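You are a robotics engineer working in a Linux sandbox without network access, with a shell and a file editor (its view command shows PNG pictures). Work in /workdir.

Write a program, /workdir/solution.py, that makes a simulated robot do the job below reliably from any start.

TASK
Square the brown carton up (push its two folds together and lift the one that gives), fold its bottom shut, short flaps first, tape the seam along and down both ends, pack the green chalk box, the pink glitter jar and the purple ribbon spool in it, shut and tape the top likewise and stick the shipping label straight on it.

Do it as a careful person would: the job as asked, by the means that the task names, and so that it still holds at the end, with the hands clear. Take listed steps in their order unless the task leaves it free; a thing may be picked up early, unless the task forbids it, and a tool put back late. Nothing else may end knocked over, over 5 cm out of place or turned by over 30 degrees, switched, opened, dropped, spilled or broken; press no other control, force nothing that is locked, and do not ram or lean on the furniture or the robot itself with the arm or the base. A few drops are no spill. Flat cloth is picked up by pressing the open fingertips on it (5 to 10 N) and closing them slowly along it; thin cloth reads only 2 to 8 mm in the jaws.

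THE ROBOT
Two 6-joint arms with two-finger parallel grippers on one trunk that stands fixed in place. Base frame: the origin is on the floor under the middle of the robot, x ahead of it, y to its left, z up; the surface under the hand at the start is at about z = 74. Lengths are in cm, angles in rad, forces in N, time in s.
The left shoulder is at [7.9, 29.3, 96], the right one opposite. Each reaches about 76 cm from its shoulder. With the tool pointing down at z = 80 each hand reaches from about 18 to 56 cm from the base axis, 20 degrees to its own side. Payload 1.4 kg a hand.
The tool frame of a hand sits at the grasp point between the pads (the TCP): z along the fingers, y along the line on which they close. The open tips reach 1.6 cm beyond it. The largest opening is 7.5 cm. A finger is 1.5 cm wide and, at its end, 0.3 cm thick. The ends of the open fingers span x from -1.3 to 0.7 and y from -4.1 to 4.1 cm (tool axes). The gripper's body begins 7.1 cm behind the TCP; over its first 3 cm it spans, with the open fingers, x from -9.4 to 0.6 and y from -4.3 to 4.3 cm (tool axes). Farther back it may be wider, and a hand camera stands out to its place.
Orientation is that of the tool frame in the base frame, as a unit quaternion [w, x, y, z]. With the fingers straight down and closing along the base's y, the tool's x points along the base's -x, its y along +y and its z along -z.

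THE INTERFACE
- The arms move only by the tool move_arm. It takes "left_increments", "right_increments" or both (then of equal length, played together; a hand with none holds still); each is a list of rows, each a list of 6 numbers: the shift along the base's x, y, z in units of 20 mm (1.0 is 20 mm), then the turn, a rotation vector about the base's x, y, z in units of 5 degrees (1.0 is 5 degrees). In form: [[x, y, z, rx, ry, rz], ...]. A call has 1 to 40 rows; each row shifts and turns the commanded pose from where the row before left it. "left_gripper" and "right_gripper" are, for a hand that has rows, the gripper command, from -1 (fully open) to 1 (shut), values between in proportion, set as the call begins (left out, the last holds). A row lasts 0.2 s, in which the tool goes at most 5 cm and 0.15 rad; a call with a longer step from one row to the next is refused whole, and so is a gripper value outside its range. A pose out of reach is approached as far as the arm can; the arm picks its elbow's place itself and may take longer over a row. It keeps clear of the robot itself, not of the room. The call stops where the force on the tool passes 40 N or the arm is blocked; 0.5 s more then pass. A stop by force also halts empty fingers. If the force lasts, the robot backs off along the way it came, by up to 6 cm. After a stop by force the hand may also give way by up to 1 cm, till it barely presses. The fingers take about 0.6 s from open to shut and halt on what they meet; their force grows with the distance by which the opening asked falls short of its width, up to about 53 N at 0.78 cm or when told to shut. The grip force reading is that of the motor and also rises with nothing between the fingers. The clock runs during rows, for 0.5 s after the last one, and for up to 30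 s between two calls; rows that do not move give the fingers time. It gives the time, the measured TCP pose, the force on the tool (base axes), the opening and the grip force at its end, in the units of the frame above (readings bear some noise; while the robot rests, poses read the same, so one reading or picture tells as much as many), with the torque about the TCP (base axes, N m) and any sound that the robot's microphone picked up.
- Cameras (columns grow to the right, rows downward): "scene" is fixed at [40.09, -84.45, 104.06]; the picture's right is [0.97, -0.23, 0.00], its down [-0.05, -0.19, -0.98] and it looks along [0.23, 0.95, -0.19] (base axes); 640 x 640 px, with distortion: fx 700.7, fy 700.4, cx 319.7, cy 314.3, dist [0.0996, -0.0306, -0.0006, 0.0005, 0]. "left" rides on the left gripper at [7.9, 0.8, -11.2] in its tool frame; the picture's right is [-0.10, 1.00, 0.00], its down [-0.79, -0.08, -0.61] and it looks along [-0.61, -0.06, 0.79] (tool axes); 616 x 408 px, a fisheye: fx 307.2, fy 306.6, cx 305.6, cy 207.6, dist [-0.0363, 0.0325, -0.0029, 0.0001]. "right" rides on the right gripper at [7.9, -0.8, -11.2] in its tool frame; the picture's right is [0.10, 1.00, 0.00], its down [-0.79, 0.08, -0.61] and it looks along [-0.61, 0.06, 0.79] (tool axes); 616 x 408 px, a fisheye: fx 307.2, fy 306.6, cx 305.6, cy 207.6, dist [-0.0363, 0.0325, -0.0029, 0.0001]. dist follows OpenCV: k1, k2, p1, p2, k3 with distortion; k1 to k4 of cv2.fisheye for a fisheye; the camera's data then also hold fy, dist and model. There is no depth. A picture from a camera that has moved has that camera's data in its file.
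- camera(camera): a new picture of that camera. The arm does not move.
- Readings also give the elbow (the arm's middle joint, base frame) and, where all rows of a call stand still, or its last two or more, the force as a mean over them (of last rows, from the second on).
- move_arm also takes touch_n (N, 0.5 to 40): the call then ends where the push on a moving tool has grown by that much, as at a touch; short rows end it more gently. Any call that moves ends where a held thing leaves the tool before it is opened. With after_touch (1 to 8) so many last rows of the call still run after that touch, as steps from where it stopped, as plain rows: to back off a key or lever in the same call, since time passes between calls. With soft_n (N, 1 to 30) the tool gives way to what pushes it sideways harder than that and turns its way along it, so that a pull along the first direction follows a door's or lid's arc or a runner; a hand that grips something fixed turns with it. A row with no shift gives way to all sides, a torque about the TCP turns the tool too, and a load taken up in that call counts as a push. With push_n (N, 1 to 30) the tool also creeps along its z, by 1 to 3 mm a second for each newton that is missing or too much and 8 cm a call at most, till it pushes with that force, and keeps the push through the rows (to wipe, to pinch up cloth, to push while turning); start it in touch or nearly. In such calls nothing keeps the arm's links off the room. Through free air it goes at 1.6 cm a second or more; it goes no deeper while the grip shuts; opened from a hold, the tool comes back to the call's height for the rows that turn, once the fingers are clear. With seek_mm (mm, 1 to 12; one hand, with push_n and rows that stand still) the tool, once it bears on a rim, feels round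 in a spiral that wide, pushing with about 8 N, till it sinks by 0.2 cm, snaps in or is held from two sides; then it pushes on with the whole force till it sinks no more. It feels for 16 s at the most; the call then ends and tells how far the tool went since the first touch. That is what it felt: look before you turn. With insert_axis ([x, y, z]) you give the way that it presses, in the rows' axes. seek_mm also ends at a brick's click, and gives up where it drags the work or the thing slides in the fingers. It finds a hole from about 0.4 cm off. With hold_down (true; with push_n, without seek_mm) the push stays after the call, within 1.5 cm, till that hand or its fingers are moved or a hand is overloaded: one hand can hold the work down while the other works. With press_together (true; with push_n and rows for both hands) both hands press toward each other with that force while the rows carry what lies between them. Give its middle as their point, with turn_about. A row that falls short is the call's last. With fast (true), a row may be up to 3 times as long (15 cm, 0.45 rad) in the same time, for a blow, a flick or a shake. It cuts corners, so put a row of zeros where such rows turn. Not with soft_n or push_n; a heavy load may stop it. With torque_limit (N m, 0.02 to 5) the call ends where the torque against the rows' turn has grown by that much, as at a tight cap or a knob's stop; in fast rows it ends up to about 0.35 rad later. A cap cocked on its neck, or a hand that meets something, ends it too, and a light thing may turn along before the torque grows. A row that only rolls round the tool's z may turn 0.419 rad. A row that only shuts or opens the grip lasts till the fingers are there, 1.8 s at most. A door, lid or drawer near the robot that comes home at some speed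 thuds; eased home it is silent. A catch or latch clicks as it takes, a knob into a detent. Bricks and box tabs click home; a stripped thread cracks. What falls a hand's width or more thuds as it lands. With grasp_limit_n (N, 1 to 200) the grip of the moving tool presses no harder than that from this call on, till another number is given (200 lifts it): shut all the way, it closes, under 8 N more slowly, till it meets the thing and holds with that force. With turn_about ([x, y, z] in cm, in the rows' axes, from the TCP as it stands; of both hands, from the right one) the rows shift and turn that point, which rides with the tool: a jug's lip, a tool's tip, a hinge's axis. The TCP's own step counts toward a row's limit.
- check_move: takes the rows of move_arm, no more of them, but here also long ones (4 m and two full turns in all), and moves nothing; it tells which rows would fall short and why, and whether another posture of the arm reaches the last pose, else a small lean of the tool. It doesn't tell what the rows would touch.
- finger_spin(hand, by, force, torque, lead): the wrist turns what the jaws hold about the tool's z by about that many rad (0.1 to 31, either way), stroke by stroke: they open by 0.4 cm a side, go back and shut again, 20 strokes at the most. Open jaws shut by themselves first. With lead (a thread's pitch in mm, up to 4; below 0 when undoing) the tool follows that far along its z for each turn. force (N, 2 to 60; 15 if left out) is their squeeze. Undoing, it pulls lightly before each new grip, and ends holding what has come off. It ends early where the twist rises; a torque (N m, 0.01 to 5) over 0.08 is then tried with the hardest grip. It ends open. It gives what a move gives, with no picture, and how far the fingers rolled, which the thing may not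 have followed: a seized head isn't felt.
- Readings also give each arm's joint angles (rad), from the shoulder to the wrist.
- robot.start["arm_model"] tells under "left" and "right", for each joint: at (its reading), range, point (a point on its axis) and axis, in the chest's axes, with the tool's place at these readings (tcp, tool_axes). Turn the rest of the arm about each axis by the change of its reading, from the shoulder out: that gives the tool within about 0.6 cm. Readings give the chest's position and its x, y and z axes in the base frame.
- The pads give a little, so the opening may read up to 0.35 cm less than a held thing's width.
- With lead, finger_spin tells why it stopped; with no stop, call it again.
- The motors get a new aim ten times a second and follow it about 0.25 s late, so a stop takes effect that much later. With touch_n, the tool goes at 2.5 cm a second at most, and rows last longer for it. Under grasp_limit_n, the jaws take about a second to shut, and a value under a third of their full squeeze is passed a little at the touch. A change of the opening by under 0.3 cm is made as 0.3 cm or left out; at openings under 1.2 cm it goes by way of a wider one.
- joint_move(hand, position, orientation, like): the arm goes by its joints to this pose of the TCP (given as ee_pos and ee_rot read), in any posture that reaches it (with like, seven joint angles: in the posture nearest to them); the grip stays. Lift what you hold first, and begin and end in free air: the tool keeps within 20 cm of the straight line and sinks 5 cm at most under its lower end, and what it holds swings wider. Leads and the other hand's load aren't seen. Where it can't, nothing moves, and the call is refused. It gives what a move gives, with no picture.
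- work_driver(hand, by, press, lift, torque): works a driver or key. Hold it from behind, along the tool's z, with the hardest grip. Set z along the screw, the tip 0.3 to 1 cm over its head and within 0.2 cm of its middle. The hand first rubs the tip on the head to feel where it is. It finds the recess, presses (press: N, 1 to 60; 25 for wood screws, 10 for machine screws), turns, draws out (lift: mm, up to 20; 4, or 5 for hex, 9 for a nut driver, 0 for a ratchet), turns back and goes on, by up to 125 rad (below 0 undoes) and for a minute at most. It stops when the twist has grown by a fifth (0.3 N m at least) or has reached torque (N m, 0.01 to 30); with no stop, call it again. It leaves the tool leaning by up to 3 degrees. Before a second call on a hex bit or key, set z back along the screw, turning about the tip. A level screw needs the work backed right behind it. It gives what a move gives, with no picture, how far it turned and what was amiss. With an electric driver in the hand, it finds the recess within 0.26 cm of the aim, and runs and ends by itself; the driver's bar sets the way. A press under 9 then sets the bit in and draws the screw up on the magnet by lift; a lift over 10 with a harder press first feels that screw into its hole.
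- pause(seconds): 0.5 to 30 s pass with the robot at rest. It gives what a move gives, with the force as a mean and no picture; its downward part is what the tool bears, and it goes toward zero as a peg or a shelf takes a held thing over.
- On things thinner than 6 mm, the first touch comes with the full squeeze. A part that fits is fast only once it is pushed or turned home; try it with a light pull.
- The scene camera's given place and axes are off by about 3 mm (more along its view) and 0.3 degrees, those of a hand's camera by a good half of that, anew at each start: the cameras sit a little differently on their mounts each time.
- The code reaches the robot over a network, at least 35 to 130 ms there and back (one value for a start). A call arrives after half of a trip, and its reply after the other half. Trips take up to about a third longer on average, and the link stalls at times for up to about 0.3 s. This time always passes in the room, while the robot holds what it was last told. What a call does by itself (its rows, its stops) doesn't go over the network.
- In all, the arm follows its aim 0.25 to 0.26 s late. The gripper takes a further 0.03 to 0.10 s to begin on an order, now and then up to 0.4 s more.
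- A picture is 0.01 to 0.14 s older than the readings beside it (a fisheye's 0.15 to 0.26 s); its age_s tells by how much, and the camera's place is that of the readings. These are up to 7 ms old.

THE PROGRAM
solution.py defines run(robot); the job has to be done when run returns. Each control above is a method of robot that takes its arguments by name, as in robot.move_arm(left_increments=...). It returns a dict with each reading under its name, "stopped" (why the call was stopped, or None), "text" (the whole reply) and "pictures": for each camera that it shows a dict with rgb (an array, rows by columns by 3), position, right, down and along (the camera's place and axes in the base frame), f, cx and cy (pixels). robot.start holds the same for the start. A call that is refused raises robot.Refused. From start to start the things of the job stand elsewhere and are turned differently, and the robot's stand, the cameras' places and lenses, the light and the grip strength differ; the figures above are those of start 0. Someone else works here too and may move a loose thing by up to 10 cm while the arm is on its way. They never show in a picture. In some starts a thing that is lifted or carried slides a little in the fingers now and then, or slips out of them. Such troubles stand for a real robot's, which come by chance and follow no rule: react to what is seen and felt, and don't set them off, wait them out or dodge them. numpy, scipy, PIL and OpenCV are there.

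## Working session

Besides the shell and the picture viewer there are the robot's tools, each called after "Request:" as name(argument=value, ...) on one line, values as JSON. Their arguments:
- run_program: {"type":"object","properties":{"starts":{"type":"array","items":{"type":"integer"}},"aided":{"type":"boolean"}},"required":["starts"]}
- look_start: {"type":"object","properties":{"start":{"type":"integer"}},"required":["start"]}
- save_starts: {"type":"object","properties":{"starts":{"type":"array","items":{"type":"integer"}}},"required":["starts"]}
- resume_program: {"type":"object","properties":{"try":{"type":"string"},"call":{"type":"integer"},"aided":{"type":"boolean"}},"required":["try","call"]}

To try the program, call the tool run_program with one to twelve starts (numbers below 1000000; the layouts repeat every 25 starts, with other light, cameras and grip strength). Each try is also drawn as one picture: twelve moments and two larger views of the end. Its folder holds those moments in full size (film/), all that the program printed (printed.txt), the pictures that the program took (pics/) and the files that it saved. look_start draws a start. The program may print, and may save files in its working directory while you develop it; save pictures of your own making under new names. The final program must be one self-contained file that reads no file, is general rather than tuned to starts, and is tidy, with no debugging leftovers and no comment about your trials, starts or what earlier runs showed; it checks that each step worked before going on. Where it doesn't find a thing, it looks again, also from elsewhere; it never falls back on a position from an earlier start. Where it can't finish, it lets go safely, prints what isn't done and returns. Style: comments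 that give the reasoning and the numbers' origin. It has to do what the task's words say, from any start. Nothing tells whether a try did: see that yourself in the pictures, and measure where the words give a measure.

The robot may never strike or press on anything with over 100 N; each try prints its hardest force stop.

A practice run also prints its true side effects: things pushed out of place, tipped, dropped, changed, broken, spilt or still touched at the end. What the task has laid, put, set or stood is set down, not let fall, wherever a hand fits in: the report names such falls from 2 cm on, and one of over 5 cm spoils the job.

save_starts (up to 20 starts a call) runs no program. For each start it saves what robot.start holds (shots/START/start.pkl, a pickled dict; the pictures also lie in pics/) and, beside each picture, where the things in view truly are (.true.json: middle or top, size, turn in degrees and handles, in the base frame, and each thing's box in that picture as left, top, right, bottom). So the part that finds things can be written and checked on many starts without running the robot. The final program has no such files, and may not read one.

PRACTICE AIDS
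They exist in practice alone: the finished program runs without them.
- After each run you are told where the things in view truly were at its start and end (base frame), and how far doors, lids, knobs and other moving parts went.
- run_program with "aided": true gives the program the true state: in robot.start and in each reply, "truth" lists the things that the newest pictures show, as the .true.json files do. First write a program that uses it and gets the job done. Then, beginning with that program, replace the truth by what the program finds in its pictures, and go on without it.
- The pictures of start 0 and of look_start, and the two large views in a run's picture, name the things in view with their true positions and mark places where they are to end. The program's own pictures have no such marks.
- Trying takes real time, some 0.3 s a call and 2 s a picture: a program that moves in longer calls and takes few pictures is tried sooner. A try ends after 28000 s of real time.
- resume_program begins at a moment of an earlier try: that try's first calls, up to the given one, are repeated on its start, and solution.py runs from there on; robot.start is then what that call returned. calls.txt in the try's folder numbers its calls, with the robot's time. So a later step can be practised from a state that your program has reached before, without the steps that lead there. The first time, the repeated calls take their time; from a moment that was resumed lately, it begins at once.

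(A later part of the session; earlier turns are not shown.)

```bash
cd /workdir; cat src/80_plan.py; for s in 114 120 121; do echo "### $s"; grep -E "place to|moves |=====|SEE" runs/093_start$s/log.txt | cut -c1-170 | head -32; done
```

```text
# ---------------------------------------------------------------- where to work
# Each stage needs both arms in certain poses round the carton. Its place is chosen so that these
# are in easy reach and clear of the feeder and the leaflet; loose things in the way are moved.

STAYING = "feeder", "label", "leaflet"


def dots(block):
    """A block as points, for measuring its distance from other blocks."""
    pose, half = block
    points = np.array(list(product(*[np.linspace(-h, h, int(h / 2) + 2) for h in half])))
    return np.column_stack([pose(points), np.zeros(len(points))])


def on_table(rig, points):
    """How far the outermost of the points is inside the table's edges."""
    return (TABLE_HALF - np.abs(rig.things["table"].inv()(points)[:, :2])).min()


def judge(rig, tools, solids):
    """For tools (side, pose, the hand's balls) and solid blocks: how well they fit in, as for ease
    but less a little for each loose thing in the way, and the balls that they take up."""
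    margin = 10 * min(rig.margin(side, pose) for side, pose, _ in tools)
    if margin < 0:
        return margin - 9, None
    arms = np.vstack([arm_balls(side, inverse(side, pose)[0], hand)[:-4] for side, pose, hand in tools])
    swept = np.vstack([arms, *map(dots, solids)])
    room = min(from_trunk(arms), *(to_block(swept, *rig.room[name]) for name in STAYING))
    crowd = sum(to_block(swept, *rig.room[name]) < 1.5 for name in ("gun", *ITEMS) if name in rig.room)
    return min(margin, room / 2, 1.2) - 0.08 * crowd, swept


def choose(what, options):
    """options: (score, balls, place). The best place and its balls."""
    score, swept, place = max(options, key=lambda option: option[0], default=(0, None, None))
    if swept is None:
        raise Trouble(f"there is no room to {what}")
    note("  place to", what, numbers_of(place), score)  # DEV
    return place, swept


def work_needs(place, sealed):
    """What shutting the bottom and turning the carton over takes, or, once that is sealed, the top and the label."""
    hand, carton = hand_balls(4), Carton(place)
    carton.lying, carton.sealed = False, sealed
    lid, with_gun = carton.lid(), np.vstack([hand, placed(WORK_GRIP.inv(), GUN_BALLS)])
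    left = [*(long_flap_tool(g, angle) for g in (1, -1) for angle in (0, 76)), BRACE, holding_tool(0, 34), holding_tool(7.5, 34)]
    tools = [("left", lid @ pose, hand) for pose in left]
    tools += [(side, lid @ short_flap_tool(side, angle)[0], hand) for side in SIDES for angle in (0, OVERBEND)]
    tools += [("right", lid @ gun_tool(*at), with_gun) for at in ((-15, TAIL, -10), (-AT_WALL, 1, -10), (AT_WALL, TAIL, 55), (15, 3, 27))]
    if sealed:
        tools += [("left", lid @ pinched(x, LABEL_Y, 1) @ label_grip(0), hand) for x in (3, 8)] + [("right", lid @ thumb(3.5, 0), hand)]
    else:
        for carton.lying in (False, True):
            tools += [(side, pose @ pivot_grip(side, carton.lying, out), hand) for side in SIDES for pose in turning_way(carton, place)[::3] for out in (0, 3)]
    return tools, [(place + 9 * Z, vec(HALF[0], HALF[1] if sealed else 12, 9))]


def choose_work(rig, sealed):
    """The seam points at the left arm, at about 137 degrees: only then do gun and left hand pass each other."""
    options, best = [], vec(50, -14.5) if sealed else vec(46.5, -13)
    for dx, dy, yaw in product(np.arange(-4, 4.1, 1), np.arange(-6, 6.1, 1.5), (134, 137, 140)):
        place = flat(*best + (dx, dy), yaw)
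        score, swept = judge(rig, *work_needs(place, sealed))
        overhang = max(0, 0.5 - on_table(rig, place(cuboid(-HALF, HALF))))
        options.append((score - 0.3 * overhang - 0.03 * np.hypot(dx, dy) - 0.02 * abs(yaw - 137), swept, place))
    return choose("fold and tape", options)


def choose_packing(rig, works):
    options, hand = [], hand_balls(6)
    for x, y, yaw in product(range(36, 52, 2), range(-12, 5, 2), range(30, 80, 10)):
        place = flat(x, y, yaw)
        tools = [("left", place @ pose + h * Z, hand) for pose in PACKED.values() for h in (0, 11)]
        if min(rig.margin(*tool[:2]) for tool in tools) > 0:
            way = [work.toward(place, t) for work in works for t in (0.33, 0.67, 1)]
            tools += [("right", max((pose @ grip for grip in flap_grips(HALF[2] + CREASE)[::5]), key=lambda tool: rig.margin("right", tool)), hand)
                      for pose in way[:4]]
            score, swept = judge(rig, tools, [(pose + 8.7 * Z, vec(*HALF[:2], 8.7)) for pose in way[:5]])
            overhang = max(0, 2.5 - on_table(rig, place(cuboid(-HALF, HALF) / 2)))
            options.append((score - 0.3 * overhang - 0.01 * np.hypot(x - 42, y + 4) - 0.003 * abs(yaw - 50), swept, place))
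    return choose("pack", options)


def squaring_needs(place):
    tools = [("left", place @ fold_tool("left", FOLD + out, up), hand_balls(0)) for out, up in ((0, 0), (0.9, -0.5), (0.9, 3.5), (4, 1), (8, 10))]
    tools += [("right", place @ fold_tool("right", -FOLD - 0.9, up), hand_balls(1)) for up in (-0.5, 3.5)]
    tools += [("right", place @ rising_fold(angle), hand_balls(3)) for angle in (45, 90, 125)]
    return tools, [block_at("flat carton", place), (place @ Pose((12, 0, 11)), vec(14, 12.1, 3.5))]


def free_spots(rig, swept, blocks):
    """Places for a thing to pack, clear of swept and the blocks. The table's near left corner
    comes first: there may be little room."""
    corner = rig.things["table"]((6 - TABLE_HALF[0], TABLE_HALF[1] - 6, 0))
    for x, y in sorted(product(range(24, 62, 2), range(-24, 46, 2)), key=lambda at: np.hypot(at[0] - max(corner[0], 32), at[1] - min(corner[1], 32))):
        spot = vec(x, y, TABLE + 1.5, 2.6)[None]
        if on_table(rig, spot[:, :3]) > 4 and min(to_block(spot, *block) for block in blocks) > 3 and (swept is None or to_balls(swept, spot) > 2):
            yield x, y


def choose_squaring(rig, work, needed):
    """The raised fold must be on the robot's right; the less the carton has to be slid, the better."""
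    now, options = rig.things["flat carton"], []
    for place in [now] + [flat(*n) for n in product(range(42, 56, 3), range(-31, -6, 3), (numbers_of(now)[2], *range(70, 126, 11)))]:
        tools, solids = squaring_needs(place)
        if on_table(rig, place(np.array([X, -X]) * (FOLD + 1))) > 2 and place.R[1, 0] > 0.8:
            score, swept = judge(rig, tools, solids + [block_at("flat carton", pose) for pose in sliding_way(now, place)[1:-1]])
            if swept is not None and place is not now:  # sliding may end a little off
                score = min(score, 0.6 + min(judge(rig, *squaring_needs(place + 1.5 * off))[0] for off in (X, -X, Y, -Y)))
            # The robot may take an arm for blocked once a joint yields by some 0.2 rad.
            strain = max(np.abs(torques(side, inverse(side, pose)[0], 16 * place.R[:, 0], TIP) / STIFFNESS)[:4].max() for side, pose, _ in tools[::5])
            score -= 5 * max(0, strain - 0.14)
            shift, turn = np.linalg.norm(place.p - now.p), np.linalg.norm(log(place.R @ now.R.T))
            options.append((score - 0.01 * shift - 0.1 * turn - 0.1 * (shift > 1) - 0.1 * (turn > 0.01), swept, place))
    # Of these the best from which the carton can be stood up, and which leaves the things room (15 spots each).
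    fit_for = []
    for score, swept, place in sorted(options, key=lambda option: -option[0]):
        if swept is None or score < max([option[0] for option in fit_for], default=-9):
            break
        way = standing_way(rig, place @ Pose((6.8, 0, HALF[1])), work)
        if way:
            stand_score, more = judge(rig, [(way[0], pose, hand_balls(6)) for pose in way[1][::4]], [])
            swept = swept if more is None else np.vstack([swept, more])
            room = sum(y > -10 for _, y in free_spots(rig, np.vstack([swept, needed]), [rig.room[name] for name in STAYING]))
            fit_for.append((score + min(0, stand_score - 0.5) + 0.03 * min(0, room - 50), swept, place))
    return choose("square the carton", fit_for)


def gun_places(rig, swept, grips):
    """Options, as for choose, to lay the gun clear of swept where it can be taken in those grips."""
    for x, y, yaw in product(range(38, 75, 3), range(-70, -39, 3), range(-24, 100, 12)):
        place = flat(x, y, yaw) @ Pose(-BLOCKS["gun"][0].p * (1, 1, 0))
        score, more = judge(rig, [("right", place @ grip + h * Z, hand_balls(6)) for grip in grips for h in (0, 5)], [block_at("gun", place)])
        if more is not None:
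            # It lies on its side plate; the handle may stand out over the table's edge.
            support = on_table(rig, place(np.array([(0, 0, 0), (-10.5, 11.7, 0), (-16, 3.4, 0)]))) / 4
            score = min(score, to_block(swept, *block_at("gun", place)) / 2, support)
            yield score - 0.005 * np.linalg.norm(place.p - rig.things["gun"].p), more, place


def clear_item(rig, name, swept, needed):
    """Moves a thing till its place has the best grade to be had, which must be the needed one at least:
    1 if the left hand reaches it, 2 if it is also clear of swept, 3 if it can be packed from there."""
    def grade(pose, least=0):
        clear = to_block(swept, *block_at(name, pose)) > 1.5
        if clear and handiest(rig, "left", name, pose, PACKING_LEANS)[0] > 0.6:
            return 3
        return 1 + clear if least <= 1 + clear and handiest(rig, "left", name, pose, MOVING_LEANS)[0] > 0.3 else 0

    def places(side, grip, least):
        others = [block for other, block in rig.room.items() if other != name]
        for spot, yaw in product(free_spots(rig, swept if least > 1 else None, others), range(0, 360, 20)):
            pose = flat(*spot, yaw)
            if (grip_ease(rig, side, name, pose @ grip) > 0.6 and grade(plain(name, pose), least) >= least
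                    and min(to_block(dots(block_at(name, pose)), *block) for block in others) > 2):
                yield pose

    def better(side, grip):
        return next((place for least in range(3, grade(rig.things[name]), -1) for place in places(side, grip, least)), None)

    for _ in range(4):
        side = "left" if grade(rig.things[name]) else "right"
        if not better(side, handiest(rig, side, name, rig.things[name], MOVING_LEANS)[1]):
            break
        grip = take_item(rig, side, name, MOVING_LEANS)
        place = better(side, grip) or rig.things[name]
        note("  moves", name, side, numbers_of(rig.things[name]), numbers_of(place), grade(place))  # DEV
        set_down(rig, side, place)
    if grade(rig.things[name]) < needed:
        raise Trouble(f"found no place for the {name}")
### 114
===== 1 make room
  place to fold and tape [ 46.5 -13.  137. ] 1.12
  place to fold and tape [ 48.  -20.5 134. ] 0.46
  place to pack [36. -4. 50.] 0.98
  place to square the carton [ 42. -28.  81.] 0.65
  moves glitter jar left [34.8  3.3  0. ] [32. 32. 40.] 3
  moves ribbon spool left [42.6  8.6  0. ] [40. 32. 60.] 3
  place to lay the gun [ 62.  -56.9  24. ] 1.11
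  place to lay the gun aside [ 79.2 -63.1   0. ] 1.02
===== 2 square the carton
  #180 SEE 43.6 -20.4 82.9 L sh -2 (0 5 0 0) q 0.96 | err -0.1 0.1 0.1 -0 wall 91.8 B 0,0,0,0 T 0,0,1,0
===== 3 stand it up
  #195 SEE 46.3 -11.9 135.8 S sh 6 (0 0 0 0) q 0.97 | err -0.2 0.2 0.0 1 wall 82.6 B 0,0,0,-4 T 0,0,2,0
===== 4 fold its bottom
  #216 SEE 46.8 -12.3 142.0 S sh -1 (15 30 0 0) q 0.96 | err -0.1 0.2 0.0 -1 wall 90.8 B 12,31,-2,-4 T 0,0,0,-
  #236 SEE 46.8 -12.2 141.3 S sh -2 (10 30 0 0) q 0.97 | err -0.2 0.2 0.0 -0 wall 90.8 B 12,31,-2,-4 T 0,0,0,-1
  #249 SEE 46.2 -13.7 136.4 S sh -0 (15 30 0 0) q 0.96 | err -0.1 0.2 0.0 0 wall 89.7 B 12,31,0,-4 T 0,-,1,0
  #271 SEE 49.8 -16.6 145.6 S sh -2 (15 30 0 0) q 0.95 | err -0.1 0.2 0.0 -0 wall 91.3 B 13,31,-2,-4 T 0,0,0,-
  #298 SEE 51.2 -17.1 149.4 S sh 3 (15 35 0 0) q 0.96 | err -0.1 0.2 0.0 -0 wall 86.6 B 17,35,-1,-4 T 0,0,0,0
  #311 SEE 46.4 -13.5 136.5 S sh 4 (20 35 0 0) q 0.96 | err -0.0 0.2 0.0 -0 wall 85.9 B 17,35,0,-4 T 0,-,0,0
  #334 SEE 46.2 -13.2 137.1 S sh 1 (80 90 0 0) q 0.95 | err -0.2 0.3 0.0 1 wall 87.2 B 89,77,-2,-6 T 0,0,0,-
  #349 SEE 46.6 -13.4 136.4 S sh -4 (80 90 0 40) q 0.96 | err -0.2 0.3 0.0 -0 wall 92.1 B 88,83,-1,40 T 0,0,0,0
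  #364 SEE 47.3 -13.3 136.2 S sh 1 (80 90 40 35) q 0.96 | err -0.1 0.2 0.0 -1 wall 88.9 B 88,86,40,34 T 0,0,0,1
===== 5 tape its bottom
  #521 SEE 47.7 -13.6 136.5 S sh -1 (90 90 85 90) q 0.95 | err -0.0 0.0 0.0 0 wall 89.4 B 90,90,90,90 T 0,-,0,1
===== 6 turn it over
  #536 SEE 48.8 -10.1 135.0 L sh -0 (0 0 0 0) q 0.95 | err -0.1 0.1 0.0 -1 wall 89.4 B 90,90,90,90 T 0,0,0,1
  #551 SEE 46.3 -12.8 137.0 S sh -1 (0 0 0 5) q 0.96 | err 0.0 0.2 -0.0 -0 wall 89.4 B 90,90,90,90 T 0,0,0,1
===== 7 pack it
  #564 SEE 35.7 -4.3 50.8 S sh 2 (0 5 0 0) q 0.94 | err 0.3 0.0 -0.0 -1 wall 89.4 B 90,90,90,90 T 0,0,0,0
  #585 SEE 35.7 -4.1 50.3 S sh 2 (0 0 0 0) q 0.95 | err 0.2 -0.0 -0.0 -1 wall 89.4 B 90,90,90,90 T 0,0,0,0
  #611 SEE 35.8 -4.0 50.5 S sh -1 (0 0 0 0) q 0.94 | err -0.1 -0.0 -0.0 -1 wall 89.4 B 90,90,90,90 T 0,0,0,0
### 120
===== 1 make room
  place to fold and tape [ 46.5 -13.  137. ] 1.2
  place to fold and tape [ 50.  -14.5 137. ] 1.2
  place to pack [38. -2. 60.] 0.71
  place to square the carton [ 45. -16.  92.] 0.68
  moves ribbon spool left [35.1  8.7  0. ] [34. 32.  0.] 3
  moves chalk box left [47.9 20.1 22.1] [42. 26. 80.] 3
  place to lay the gun [ 64.5 -50.8  36. ] 1.1
  place to lay the gun aside [ 56. -69.  12.] 1.09
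===== 2 square the carton
  #196 SEE 45.8 -7.5 85.3 L sh -2 (0 0 0 0) q 0.95 | err -0.2 0.2 0.1 -2 wall 92.3 B 0,0,0,0 T 0,0,-,0
===== 3 stand it up
  #211 SEE 45.7 -12.0 134.7 S sh 4 (-5 0 0 0) q 0.92 | err 0.1 0.0 0.0 1 wall 83.4 B 0,0,0,-5 T 0,0,2,0
===== 4 fold its bottom
  #234 SEE 46.0 -13.1 135.6 S sh -0 (10 30 0 -5) q 0.91 | err 0.1 -0.1 0.0 1 wall 88.8 B 11,30,-1,-5 T 0,0,1,-
  #254 SEE 49.4 -15.4 145.6 S sh -1 (10 25 0 -5) q 0.93 | err 0.2 0.2 0.0 -1 wall 91.4 B 9,25,-2,-5 T 0,0,1,-
  #267 SEE 49.4 -15.3 144.7 S sh -2 (5 25 0 -5) q 0.94 | err 0.1 0.1 0.0 -0 wall 91.4 B 9,25,-2,-5 T 0,0,1,0
  #280 SEE 47.1 -14.2 137.4 S sh 4 (10 25 0 -5) q 0.92 | err 0.1 0.1 0.0 -2 wall 87.1 B 9,25,1,-5 T 0,-,1,0
  #304 SEE 45.9 -14.1 132.2 S sh 3 (-5 30 0 -5) q 0.92 | err 0.2 0.1 0.0 0 wall 85.4 B 13,31,0,-5 T 0,0,1,0
  #317 SEE 46.4 -13.4 136.6 S sh 5 (15 30 0 -5) q 0.92 | err 0.0 0.1 0.0 -1 wall 85.7 B 13,31,1,-5 T 0,-,1,0
  #340 SEE 48.9 -15.7 147.5 S sh -3 (10 25 0 -5) q 0.85 | err 0.3 0.1 0.0 -0 wall 91.7 B 9,26,-1,-7 T 0,0,1,-
  #350 SEE 48.8 -15.6 147.8 S sh -2 (5 25 0 -5) q 0.93 | err 0.1 0.2 0.0 -1 wall 91.7 B 9,26,-1,-7 T 0,0,1,1
  #363 SEE 46.8 -14.1 136.0 S sh 1 (10 25 0 -5) q 0.92 | err 0.2 0.1 0.0 -1 wall 88.8 B 9,26,1,-7 T 0,-,1,1
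### 121
===== 1 make room
  place to fold and tape [ 46.5 -13.  137. ] 1.12
  place to fold and tape [ 50.  -14.5 137. ] 1.2
  place to pack [36. -4. 50.] 0.98
  place to square the carton [ 42.  -28.   81.8] 0.66
  place to fold and tape [ 46.5 -13.  137. ] 1.12
  place to fold and tape [ 50.  -14.5 137. ] 1.2
  place to pack [36. -4. 50.] 0.98
  place to square the carton [ 42.  -28.   81.8] 0.66
  moves chalk box left [36.1  5.4 36.3] [32. 28.  0.] 3
  moves glitter jar left [31.6 -5.6  0. ] [38. 20. 20.] 3
  place to lay the gun [ 59. -69.  12.] 1.09
  place to lay the gun aside [ 79.2 -69.1   0. ] 1.1
===== 2 square the carton
  #178 SEE 44.0 -20.3 79.2 L sh -4 (0 10 5 -5) q 0.93 | err 0.1 0.4 0.1 -1 wall 92.3 B 0,0,0,0 T 0,0,0,0
===== 3 stand it up
  #193 SEE 46.1 -11.6 135.9 S sh 4 (-5 0 0 -5) q 0.93 | err 0.1 0.5 0.0 1 wall 85.1 B 0,0,0,-4 T 0,0,2,0
===== 4 fold its bottom
  #213 SEE 44.6 -12.3 134.8 S sh 3 (85 90 0 -5) q 0.90 | err 0.5 0.1 0.0 -1 wall 87.5 B 89,89,-1,-4 T 0,0,1,-
  #228 SEE 44.6 -12.0 134.1 S sh 2 (-5 90 0 40) q 0.92 | err 0.3 0.4 0.0 0 wall 87.7 B 89,89,-1,41 T 0,0,1,-
  #260 SEE 46.7 -10.9 143.9 S sh 3 (-5 90 -5 30) q 0.93 | err 0.4 0.2 0.0 1 wall 88.1 B 89,89,-1,32 T 0,0,1,1
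  #281 SEE 46.6 -10.9 144.1 S sh 2 (-5 90 -5 30) q 0.93 | err 0.4 0.2 0.0 1 wall 88.1 B 89,89,-1,32 T 0,0,1,1
  #302 SEE 46.6 -10.8 143.8 S sh 2 (-5 90 -5 30) q 0.93 | err 0.4 0.3 0.0 1 wall 88.1 B 89,89,-1,32 T 0,0,1,1
```

```bash
cd /workdir; cat src/90_main.py src/40_box.py
```

```text
# ---------------------------------------------------------------- the job
# Each step looks at what is there and does what is still missing, so it can be taken again.

class Job:
    def __init__(self, rig):
        self.rig, self.carton = rig, None

    def look_round(self):
        survey(self.rig)

    def make_room(self):
        rig = self.rig
        self.works, working = zip(*(choose_work(rig, sealed) for sealed in (False, True)))
        self.packing, packing = choose_packing(rig, self.works)
        self.swept = np.vstack([*working, packing])
        self.squaring, squaring = choose_squaring(rig, self.works[0], self.swept)
        everything = np.vstack([self.swept, squaring, dots(rig.room["flat carton"])])
        # The nearest things first: they may bar the way to the others.
        for name in sorted(ITEMS, key=lambda name: np.hypot(*(rig.things[name].p[:2] - (6, 30)))):
            clear_item(rig, name, everything, 2)
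        # The gun is turned on the table for the working grip; at once if it is in the way anyhow.
        grip = carry_grip(rig, rig.things["gun"])
        self.stage, _ = choose("lay the gun", gun_places(rig, self.swept, (grip, WORK_GRIP)))
        if to_block(squaring, *rig.room["gun"]) < 1.5:
            both = [option for option in gun_places(rig, everything, (grip, WORK_GRIP)) if option[0] > 0.85]
            grips = [other for other in CARRY_GRIPS if other is grip or min(rig.margin("right", place @ other) for place in (rig.things["gun"], self.stage)) > 0.15]
            aside, _ = choose("lay the gun aside", both or [option for grip in grips for option in gun_places(rig, everything, [grip])])
            self.stage = aside if both else self.stage
            move_gun(rig, aside)

    def square(self):
        rig = self.rig
        if "flat carton" in rig.room:
            for _ in range(8):
                now = measure_flat(rig)
                if alike(now, self.squaring, 0.8, 3) or alike(now, self.squaring, 2.2, 7) and judge(rig, *squaring_needs(now))[0] > 0.4:
                    break
                drag_flat(rig, self.squaring)
            else:
                raise Trouble("the flat carton does not slide into place")
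            self.carton = square_up(rig)
        see_carton(rig, self.carton)

    def stand(self):
        if self.carton.lying:
            stand_up(self.rig, self.carton, self.works[0])
            see_carton(self.rig, self.carton)

    def bring(self, place, cm, degrees):
        """Carries the open carton to place; each try may leave it a little more off."""
        for slack in (1, 1, 1.3, 1.6, 2):
            if alike(self.carton.place, place, slack * cm, slack * degrees):
                return
            carry_carton(self.rig, self.carton, place)
            see_carton(self.rig, self.carton)
        raise Trouble("the carton does not come to stand where it should")

    def fold(self):
        rig, carton = self.rig, self.carton
        if carton.flaps[2:].max() < 20:
            self.bring(self.works[carton.sealed], 1.8, 4)
        for _ in range(7):
            if carton.flaps[:2].min() < 60:
                fold_short(rig, carton)
            elif carton.flaps[2:].min() < 25:
                crease_long(rig, carton, -1 if carton.flaps[3] < 25 else 1)
            else:
                return
            see_carton(rig, carton)
        raise Trouble("the flaps do not stay folded")

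    def tape(self):
        rig, carton = self.rig, self.carton
        park(rig, "left")
        move_gun(rig, self.stage)
        take_gun(rig, lambda gun: WORK_GRIP)
        tape_seam(rig, carton)
        lay_gun(rig, self.stage)
        views = see_carton(rig, carton)
        dump_views(f'tape{int(carton.sealed)}.pkl', views, carton=carton)  # DEV
        if carton.flaps[2:].min() < 70:
            raise Trouble("the tape does not hold the flaps")
        check_tape(views, carton)
        carton.flaps[:], carton.taped = 90, True

    def turn_over(self):
        rig, carton = self.rig, self.carton
        for _ in range(5):
            if carton.sealed and not carton.lying:
                return
            # After its first quarter turn its middle lies 3 cm beyond the work place, to end there.
            quarter_turn(rig, carton, self.works[0] @ Pose(-3 * Y * (not carton.lying)))
            see_carton(rig, carton)
        raise Trouble("the carton does not turn over")

    def pack(self):
        rig, carton = self.rig, self.carton
        for name in ITEMS:
            if name in rig.things:
                self.bring(self.packing, 2.5, 8)
                clear_item(rig, name, dots(rig.room["carton"]), 3)
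                pack_item(rig, name, carton)
                see_carton(rig, carton)

    def label(self):
        if not self.rig.arms["left"].holds:
            take_label(self.rig)
        stick_label(self.rig, self.carton)
        views = see_carton(self.rig, self.carton)
        dump_views('labelled.pkl', views, carton=self.carton)  # DEV

    def tidy(self):
        park(self.rig, "left")
        move_gun(self.rig, self.rig.homes["gun"])
        park(self.rig, "right")

    def let_go(self):
        """After trouble: frees the hands, puts back what they carry and takes them out of the way."""
        rig = self.rig
        back_off(rig)
        for side, arm in rig.arms.items():
            name = arm.holds and arm.holds[0]
            if name == "gun" and abs(rig.gap(side) - HANDLE) < 0.4:
                lay_gun(rig, rig.things[name])
            elif name in ITEMS and holding(rig, side, name):
                set_down(rig, side, rig.things[name])
            elif name and name != "label":
                # It has slipped out, and is looked for from under the hand on.
                fallen = rig.where(side) @ arm.holds[1].inv()
                put(rig, name, flat(*numbers_of(fallen)))
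                arm.holds, arm.held, arm.weight, arm.push_at = None, np.zeros((0, 4)), 0.0, TIP
        for side in SIDES:
            park(rig, side)


STEPS = [("find the things", Job.look_round), ("make room", Job.make_room), ("square the carton", Job.square),
         ("stand it up", Job.stand), ("fold its bottom", Job.fold), ("tape its bottom", Job.tape),
         ("turn it over", Job.turn_over), ("pack it", Job.pack), ("fold its top", Job.fold), ("tape its top", Job.tape),
         ("stick the label on", Job.label), ("put the gun back", Job.tidy)]


def run(robot):
    job = Job(Rig(robot))
    work(job, STEPS)


def work(job, steps):
    """Takes each step, up to four times; says what is left undone if one will not work."""
    troubles = Trouble, job.rig.robot.Refused
    for k, (what, step) in enumerate(steps):
        for attempt in range(5):
            try:
                if attempt:
                    job.let_go()
                if attempt == 4:
                    continue
                if attempt and job.carton:
                    see_carton(job.rig, job.carton)
                step(job)
                break
            except troubles as trouble:
                print(f"Could not {what}: {trouble}")
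                trouble_note(trouble)  # DEV
        else:
            print("Not done:", ", ".join(what for what, _ in steps[k:]))
            return
        step_note(job, what)  # DEV
    print("The carton is packed, taped and labelled.")


# ---------------------------------------------------------------- moving the carton

def pinch(pitch, splay, flip):
    """Tool pose, about the lying carton's middle, that pinches the upper long flap halfway along,
    the fingers pitch degrees off the flap's plane and splay degrees off the crease."""
    lean = vec(0, -cosd(pitch), -sind(pitch))
    return Pose(vec(0, CREASE, 7.15) - 3.5 * lean, axes(X * cosd(splay) + lean * sind(splay), y=flip * np.cross(lean, X)))


def standing_way(rig, lying, place):
    """How a hand takes the lying carton by a bottom flap and stands it on its top flaps at place:
    the side and the tool's poses, or None. No wrist can turn all of the quarter turn, so the flap
    bends a little at the start, and at the end the carton tips over its edge by itself."""
    stood = place @ Pose(R=rot(X, 90)) + OPEN_HALF * Z
    corners = np.array([(0, y, z) for y in (-OPEN_HALF, OPEN_HALF) for z in (-HALF[1], HALF[1])])

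    def tilted(angle):
        return stood.turned(rot(place.R[:, 0], angle - 90), place(HALF[1] * Y))

    def fits(side, pose):
        return rig.margin(side, pose) > 0.06 and from_trunk(arm_balls(side, inverse(side, pose)[0], hand_balls(6))[:-8]) > 1.0

    options = []
    for side, *grasp in (("left", 130, 1), ("left", 135, 1), ("left", 120, 1), ("right", 55, -1), ("right", 85, -1), ("right", 105, -1)):
        low = next((p for p in range(20, 50, 3) if all(fits(side, lying @ pinch(p, *grasp) + (back * lying.R[:, 1] - 1.8 * Z)) for back in (0, 7))), 0)
        high = next((p for p in range(90, 60, -2) if fits(side, tilted(p) @ pinch(0, *grasp) + 4 * Z)
                     and fits(side, stood @ pinch(p - 90, *grasp) + 4 * Z)), 0)
        if low and high:
            options.append((2 * high - low, low, high, side, grasp))
    for _, low, high, side, grasp in sorted(options, reverse=True):
        first, level, lift = lying @ pinch(low, *grasp), (0.6 - 3.5 * sind(low)) * Z, []
        for t in np.linspace(0, 1, 21)[1:]:
            pose = lying.toward(tilted(high), t)
            pose += (TABLE + 4.0 * min(1, 2 * t) - pose(corners)[:, 2].min()) * Z
            lift.append(pose @ pinch(low * max(0, 1 - 1.5 * t) ** 1.5, *grasp))
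        if all(rig.margin(side, pose) > 0.02 for pose in lift):
            note("  stand", low, high, side, grasp)  # DEV
            return side, [first + (7 * lying.R[:, 1] + level), first + level, first + Z, *lift,
                          tilted(high) @ pinch(0, *grasp), stood @ pinch(high - 90, *grasp)]
    return None


def stand_up(rig, carton, place):
    way = standing_way(rig, carton.middle(), place)
    if not way:
        raise Trouble("no hand can stand the carton up")
    side, (before, around, shut, *lift, on_edge, stood) = way
    park(rig, OTHER[side])
    travel(rig, side, before, gap=6.0)
    confirm(rig, carton)
    rig.go(side, around, speed=1.2)
    rig.go(side, shut, speed=0.6, gap=0, rest=1)
    st(rig, 'shut', side)  # DEV
    carton.expect(place=place, lying=False)
    rig.play({side: lift})
    rig.go(side, on_edge, stood, speed=0.7)
    rig.grip(side, 4)
    rig.shift(side, -2 * stood.R[:, 2], speed=1)
    rise(rig, side, 5, speed=1.2)


def flap_grips(height):
    """Pinches, in the standing carton's frame, of the near long flap whose crease is at that height."""
    return [Pose((x, 7.15, height + FLAP - 2.3), aslant(bearing, lean)) for lean in (0, 10, -10, 20, -20) for x in (0, -4, 4) for bearing in (0, 180)]


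def carry_carton(rig, carton, goal):
    """Pinches the near long flap of the open carton and takes the carton toward goal, as far as the
    wrist can turn, with its far edge just trailing on the table."""
    park(rig, "left")
    for part in (1, 0.6, 0.35):
        way = [carton.place.toward(goal, t) for t in np.linspace(0, part, 16)]
        score, grip = max(((min(0.8, ease(rig, "right", [pose @ grip for pose in way[::5]], 5, ["carton"])), grip)
                           for grip in flap_grips(carton.lid().p[2] - TABLE)), key=lambda option: option[0])
        if score > 0.3:
            break
    else:
        raise Trouble("the right hand cannot reach the carton's flap")
    travel(rig, "right", eased(rig, "right", way[0] @ grip + 6 * Z), gap=5.0)
    confirm(rig, carton)
    rig.go("right", way[0] @ grip, speed=1.2)
    rig.grip("right", 0)
    carton.expect(place=way[-1])
    rig.play({"right": [pose @ grip + 0.8 * Z for pose in way] + [way[-1] @ grip]})
    rig.grip("right", 4.0)
    rise(rig, "right", 6)


def pivot_grip(side, lying, out=0.0):
    """Tool pose, about a point of an end wall, that touches it with one corner of one fingertip;
    the finger's edges stand off by some 20 degrees, or a crease would catch on them."""
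    splay, pitch, roll, tip = ((72, 30, 30, (0.7, -2.3, 1.6)) if side == "right" else
                               (29, 120, 148, (-1.3, -2.3, 1.6)) if lying else (29, 90, 212, (-1.3, 2.3, 1.6)))
    inward = -SIDES[side] * X
    fingers = inward * cosd(splay) - (Y * cosd(pitch) + Z * sind(pitch)) * sind(splay)
    return tip_at(-(HALF[0] + out) * inward, axes(fingers, x=inward) @ rot(Z, roll), vec(*tip))


def turning_way(carton, goal):
    """Where the line between the two pivots is as the carton is taken, lifted and set down at goal.
    The pivots lie to the robot's side of its middle, so that its weight turns it."""
    hold, foot = (vec(3.4, 0), -HALF[[2, 1]]) if carton.lying else (vec(4.5, -0.5), -vec(HALF[1], OPEN_HALF))
    first = carton.middle() @ Pose((0, *hold))
    high = TABLE + np.hypot(*(hold - foot)) + 1.2
    last = goal @ Pose((0, -hold[1], hold[0] - foot[0] - 0.3))
    return first, first + (high - first.p[2]) * Z, last + (high - last.p[2]) * Z, last


def quarter_turn(rig, carton, goal):
    """Lifts the carton between two fingertips set on its end walls: it swings a quarter turn,
    top away from the robot, and is set down so. Two fingers a side would bind and slip."""
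    (first, high, over, last), lying = turning_way(carton, goal), carton.lying

    def carry(pose, speed, squeeze=6.0, rest=0):
        ends = {side: pose @ pivot_grip(side, lying, -0.3) for side in SIDES}
        count = int(np.linalg.norm(ends["left"].p - rig.aim("left").p) / speed) + 3
        rig.play({side: [rig.aim(side).toward(ends[side], (k + 1) / count) for k in range(count)] for side in SIDES},
                 pushes={side: squeeze * (0.08 * Z - g * pose.R[:, 0]) for side, g in SIDES.items()}, rest=rest)
        showpivots(rig, pose)  # DEV

    for side in SIDES:
        travel(rig, side, first @ pivot_grip(side, lying, 3), gap=4.0)
    confirm(rig, carton)
    carry(first, 0.5, 0)
    carry(first, 0.5)
    carton.expect(place=goal, lying=not lying, flaps=np.zeros(4), taped=False, sealed=True)
    carry(high, 0.4, rest=4)
    carry(over, 0.8)
    carry(last, 0.4)
    carry(last, 0.5, 0)
    rig.play({side: rig.line(side, last @ pivot_grip(side, lying, 3), speed=0.7) for side in SIDES})
```

```bash
cd /workdir; sed -n '/===== 4/,$p' runs/093_start120/log.txt | cut -c1-200 | head -48; echo; sed -n '/===== 4/,/===== 5/p' runs/093_start121/log.txt | cut -c1-200 | head -36
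```

```text
===== 4 fold its bottom
  confirm [-0.9 -1.1 -0.2] 0.96 0.91
#218 astride l tip 38.2 -4.6 97.3 lag 0.2 0.0 0.1 (0 0 0) F (1 -3 2) g 5.97
#218 astride r tip 53.0 -19.1 96.0 lag 0.1 0.0 -0.3 (0 0 0) F (6 0 3) g 6.0
  #220 9 behind -0.2 0.0 F 2.8 3.0 box 45.7 -12.2 86.1 yaw 135 z (0 0 -10) wall 83.5 B 10,11,0,-5 T 0,0,1,0
  #221 25 behind 0.3 1.0 F 3.2 4.2 box 45.8 -12.2 86.1 yaw 135 z (0 0 -10) wall 83.5 B 20,14,0,-5 T 0,0,1,1
  #222 40 behind 0.8 1.0 F 4.2 5.4 box 45.8 -12.2 86.1 yaw 135 z (0 0 -10) wall 83.5 B 26,29,0,-5 T 0,0,1,1
  #223 55 behind 1.0 0.4 F 5.3 5.9 box 46.5 -13.0 86.1 yaw 135 z (0 0 -10) wall 92.6 B 30,62,0,-5 T 0,0,1,1
  #224 75 behind 2.3 1.2 F 7.3 7.4 box 47.5 -13.0 86.1 yaw 139 z (0 0 -10) wall 94.1 B 32,68,-4,-5 T 0,0,0,0
  #225 75 behind 2.4 1.2 F 8.5 8.5 box 47.5 -13.0 86.1 yaw 139 z (0 0 -10) wall 94.1 B 32,70,-5,-5 T 0,0,0,0
  #226 75 behind 2.4 1.1 F 8.5 8.5 box 47.5 -13.0 86.1 yaw 139 z (0 0 -10) wall 94.1 B 32,71,-5,-5 T 0,0,0,0
  !! margin 227 right -0.04 [ 0.1  0.7  0.6  1.6  1.3 -0.7]
  !! margin 230 right -0.01 [ 0.1  0.6  0.8  1.5  1.2 -0.7]
  catch up 231 right False [-0.8 -0.2 -0.9] [ 0.2  1.9 -0.2]
  #234 SEE 46.0 -13.1 135.6 S sh -0 (10 30 0 -5) q 0.91 | err 0.1 -0.1 0.0 1 wall 88.8 B 11,30,-1,-5 T 0,0,1,-
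  confirm [-0.8 -1.1  0.2] 0.97 0.92
#238 astride l tip 37.9 -5.6 97.0 lag -0.2 0.2 -0.2 (0 0 0) F (-1 0 2) g 5.97
#238 astride r tip 54.0 -19.9 97.1 lag 0.7 0.2 0.7 (0 -1 0) F (6 0 2) g 6.0
  #240 9 behind -0.6 -1.0 F 2.3 1.8 box 46.1 -13.1 86.1 yaw 137 z (0 0 -10) wall 88.6 B 15,35,-1,-5 T 0,0,1,-
  #241 25 behind -0.2 -0.2 F 2.1 1.6 box 46.8 -13.9 86.1 yaw 137 z (0 0 -10) wall 88.3 B 17,37,-1,-5 T 0,0,1,-
  #242 40 behind 0.1 0.5 F 2.2 2.2 box 47.3 -14.2 86.1 yaw 137 z (0 0 -10) wall 87.3 B 19,47,-1,-5 T 0,0,1,-
  #243 55 behind 0.7 0.7 F 3.0 3.0 box 48.1 -14.8 86.1 yaw 137 z (0 0 -10) wall 91.3 B 20,39,-1,-5 T 0,0,1,-
  #244 75 behind 2.2 -0.2 F 5.0 2.7 box 49.9 -15.1 86.1 yaw 142 z (0 0 -10) wall 96.8 B 20,39,-2,-5 T 0,-,0,0
  #245 75 behind 2.2 -0.3 F 7.0 2.4 box 49.9 -15.1 86.1 yaw 142 z (0 0 -10) wall 96.8 B 20,39,-2,-5 T 0,-,0,0
  #246 75 behind 2.2 -0.3 F 8.5 2.1 box 49.9 -15.1 86.1 yaw 142 z (0 0 -10) wall 96.9 B 20,39,-2,-5 T 0,-,0,0
  !! margin 247 right -0.08 [ 0.1  0.7  0.6  1.6  1.3 -0.7]
  !! margin 250 right -0.05 [ 0.1  0.6  0.7  1.6  1.2 -0.7]
  catch up 251 right False [ 0.7  0.1 -0.2] [ 0.1 -1.3 -0.2]
  #254 SEE 49.4 -15.4 145.6 S sh -1 (10 25 0 -5) q 0.93 | err 0.2 0.2 0.0 -1 wall 91.4 B 9,25,-2,-5 T 0,0,1,-
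  !! margin 255 right -0.11 [ 0.   0.9  0.4  1.6  1.2 -0.9]
  catch up 256 right False [1.8 0.1 0.7] [ 0.1 -5.   0.1]
  !! margin 256 right -0.11 [ 0.1  0.9  0.4  1.6  1.2 -0.9]
  STOP 257 row 1 (row 1: joint 4 at its end (1 is at the shoulder); short by 0.7 cm and 0.052 rad)
TROUBLE row 1 (row 1: joint 4 at its end (1 is at the shoulder); short by 0.7 cm and 0.052 rad) ['fold_short:travel(rig, side, at(side, 0, 1.5, 4), g', 'travel:return rig.catch_up(side)', 'catch_up:se
  !! margin 257 right -0.01 [ 0.1  0.9  0.4  1.5  1.2 -0.9]
  !! margin 258 right -0.01 [ 0.1  0.9  0.4  1.5  1.2 -0.9]
  #267 SEE 49.4 -15.3 144.7 S sh -2 (5 25 0 -5) q 0.94 | err 0.1 0.1 0.0 -0 wall 91.4 B 9,25,-2,-5 T 0,0,1,0
  confirm [-0.9 -1.3  0. ] 0.97 0.91
  #280 SEE 47.1 -14.2 137.4 S sh 4 (10 25 0 -5) q 0.92 | err 0.1 0.1 0.0 -2 wall 87.1 B 9,25,1,-5 T 0,-,1,0
  !! margin 281 right -0.08 [ 0.1  0.9  0.4  1.6  1.3 -0.7]
  catch up 282 right False [ 1.7  0.4 -0.2] [ 0.1 -3.1 -0.4]
  !! margin 282 right -0.08 [ 0.1  0.9  0.4  1.6  1.3 -0.7]
  confirm [-1.  -1.2 -0.4] 0.97 0.91
  !! margin 287 right 0.0 [ 0.1  0.8  0.5  1.5  1.3 -0.7]
#288 astride l tip 38.8 -7.1 97.2 lag -0.2 0.0 0.0 (0 0 0) F (0 -1 2) g 5.97
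#288 astride r tip 51.0 -21.6 96.6 lag -3.6 -0.6 0.3 (-1 7 -1) F (4 1 2) g 5.97
  STOP 290 row 1 (row 1: joint 4 at its end (1 is at the shoulder); short by 0.7 cm and 0.035 rad)
TROUBLE row 1 (row 1: joint 4 at its end (1 is at the shoulder); short by 0.7 cm and 0.035 rad) ['fold_short:rig.play({side: [at(side, angle) for ang']

===== 4 fold its bottom
  confirm [ 1.  -2.3  0.9] 0.97 0.92
#197 astride l tip 38.0 -4.3 97.0 lag -0.1 0.1 -0.2 (0 0 0) F (0 0 2) g 5.95
#197 astride r tip 53.2 -18.5 95.8 lag -0.3 0.0 -0.6 (0 1 0) F (8 1 3) g 6.02
  #199 9 behind 0.2 -0.2 F 3.2 2.8 box 45.6 -11.8 86.1 yaw 137 z (0 0 -10) wall 86.0 B 11,11,0,-4 T 0,0,1,0
  #200 25 behind 0.4 0.7 F 3.7 3.6 box 45.6 -11.8 86.1 yaw 137 z (0 0 -10) wall 86.0 B 23,15,0,-4 T 0,0,1,0
  #201 40 behind 0.3 0.9 F 4.0 4.7 box 45.6 -11.8 86.1 yaw 137 z (0 0 -10) wall 86.0 B 39,28,0,-4 T 0,0,1,0
  #202 55 behind 0.0 -0.0 F 4.0 4.7 box 45.6 -11.8 86.1 yaw 137 z (0 0 -10) wall 86.0 B 58,54,-1,-4 T 0,0,1,0
  #203 75 behind 0.3 -0.1 F 4.4 4.6 box 45.6 -11.9 86.1 yaw 137 z (0 0 -10) wall 86.8 B 74,77,-2,-4 T 0,0,1,0
  #204 105 behind -0.7 -0.7 F 3.5 3.7 box 45.7 -11.9 86.1 yaw 137 z (0 0 -10) wall 87.2 B 123,115,-2,-4 T 0,0,1,0
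  #205 138 behind -0.0 -0.6 F 3.5 3.0 box 45.6 -12.0 86.1 yaw 137 z (0 0 -10) wall 86.5 B 148,148,-2,-4 T 0,0,1,0
  #213 SEE 44.6 -12.3 134.8 S sh 3 (85 90 0 -5) q 0.90 | err 0.5 0.1 0.0 -1 wall 87.5 B 89,89,-1,-4 T 0,0,1,-
  confirm [ 0.9 -1.5 -0.4] 0.96 0.9
#218 shut l tip 44.9 -1.9 96.0 lag -0.1 0.0 -0.2 (0 0 0) F (-2 1 0) g 0.25
  #220  box 44.2 -11.9 86.1 yaw 134 z (0 0 -10) wall 88.4 B 89,89,-1,76 T 0,-,1,0
  #228 SEE 44.6 -12.0 134.1 S sh 2 (-5 90 0 40) q 0.92 | err 0.3 0.4 0.0 0 wall 87.7 B 89,89,-1,41 T 0,0,1,-
  confirm [ 0.9 -2.   0.5] 0.97 0.91
#233 astride l tip 37.0 -4.6 97.1 lag 0.0 -0.1 -0.0 (0 0 0) F (0 -3 2) g 5.95
#233 astride r tip 51.9 -18.9 96.0 lag 0.2 0.2 -0.3 (0 0 0) F (7 1 3) g 6.02
  #235 9 behind -0.7 -1.5 F 2.2 1.5 box 44.2 -12.0 86.1 yaw 134 z (0 0 -10) wall 87.7 B 89,89,-1,41 T 0,0,-,0
  #236 25 behind -0.4 -0.9 F 1.7 1.0 box 44.2 -12.0 86.1 yaw 134 z (0 0 -10) wall 87.7 B 89,89,-1,41 T 0,0,1,-
  #237 40 behind -0.3 -0.6 F 1.3 1.0 box 44.2 -12.0 86.1 yaw 134 z (0 0 -10) wall 87.7 B 89,89,-1,41 T 0,0,1,-
  #238 55 behind -0.3 -0.5 F 1.0 1.0 box 44.3 -12.2 86.1 yaw 135 z (0 0 -10) wall 87.7 B 89,89,-1,41 T 0,0,1,-
  #239 75 behind -0.2 -0.3 F 1.0 1.0 box 45.6 -13.0 86.1 yaw 141 z (0 0 -10) wall 88.3 B 89,89,-1,39 T 0,0,1,0
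  STOP 240 row 3 (row 3: the arm would meet the other arm; short by 0.8 cm and 0.017 rad)
TROUBLE row 3 (row 3: the arm would meet the other arm; short by 0.8 cm and 0.017 rad) ['fold_short:rig.play({side: [at(side, angle) for ang']
  catch up 253 left False [ 0.1  0.4 -1.5] [-1.7  1.5  0.4]
  #260 SEE 46.7 -10.9 143.9 S sh 3 (-5 90 -5 30) q 0.93 | err 0.4 0.2 0.0 1 wall 88.1 B 89,89,-1,32 T 0,0,1,1
  !! margin 261 right -0.1 [ 0.2  0.9  0.3  1.6  1.3 -0.8]
  catch up 262 right False [2.  0.5 1.1] [ 1.  -5.9 -0.3]
  !! margin 262 right -0.08 [ 0.2  1.   0.2  1.6  1.3 -0.8]
  confirm [ 1.  -2.1  1.5] 0.96 0.91
  !! margin 267 right -0.06 [ 0.2  1.   0.2  1.6  1.3 -0.8]
#268 astride l tip 37.8 -4.8 97.2 lag 0.0 -0.0 0.1 (0 0 0) F (0 0 2) g 5.95
#268 astride r tip 55.3 -16.8 99.9 lag 0.4 -0.0 3.6 (1 -4 0) F (3 1 1) g 6.02
TROUBLE a finger has landed on a flap ['fold_short:raise Trouble("a finger has landed on a ']
```

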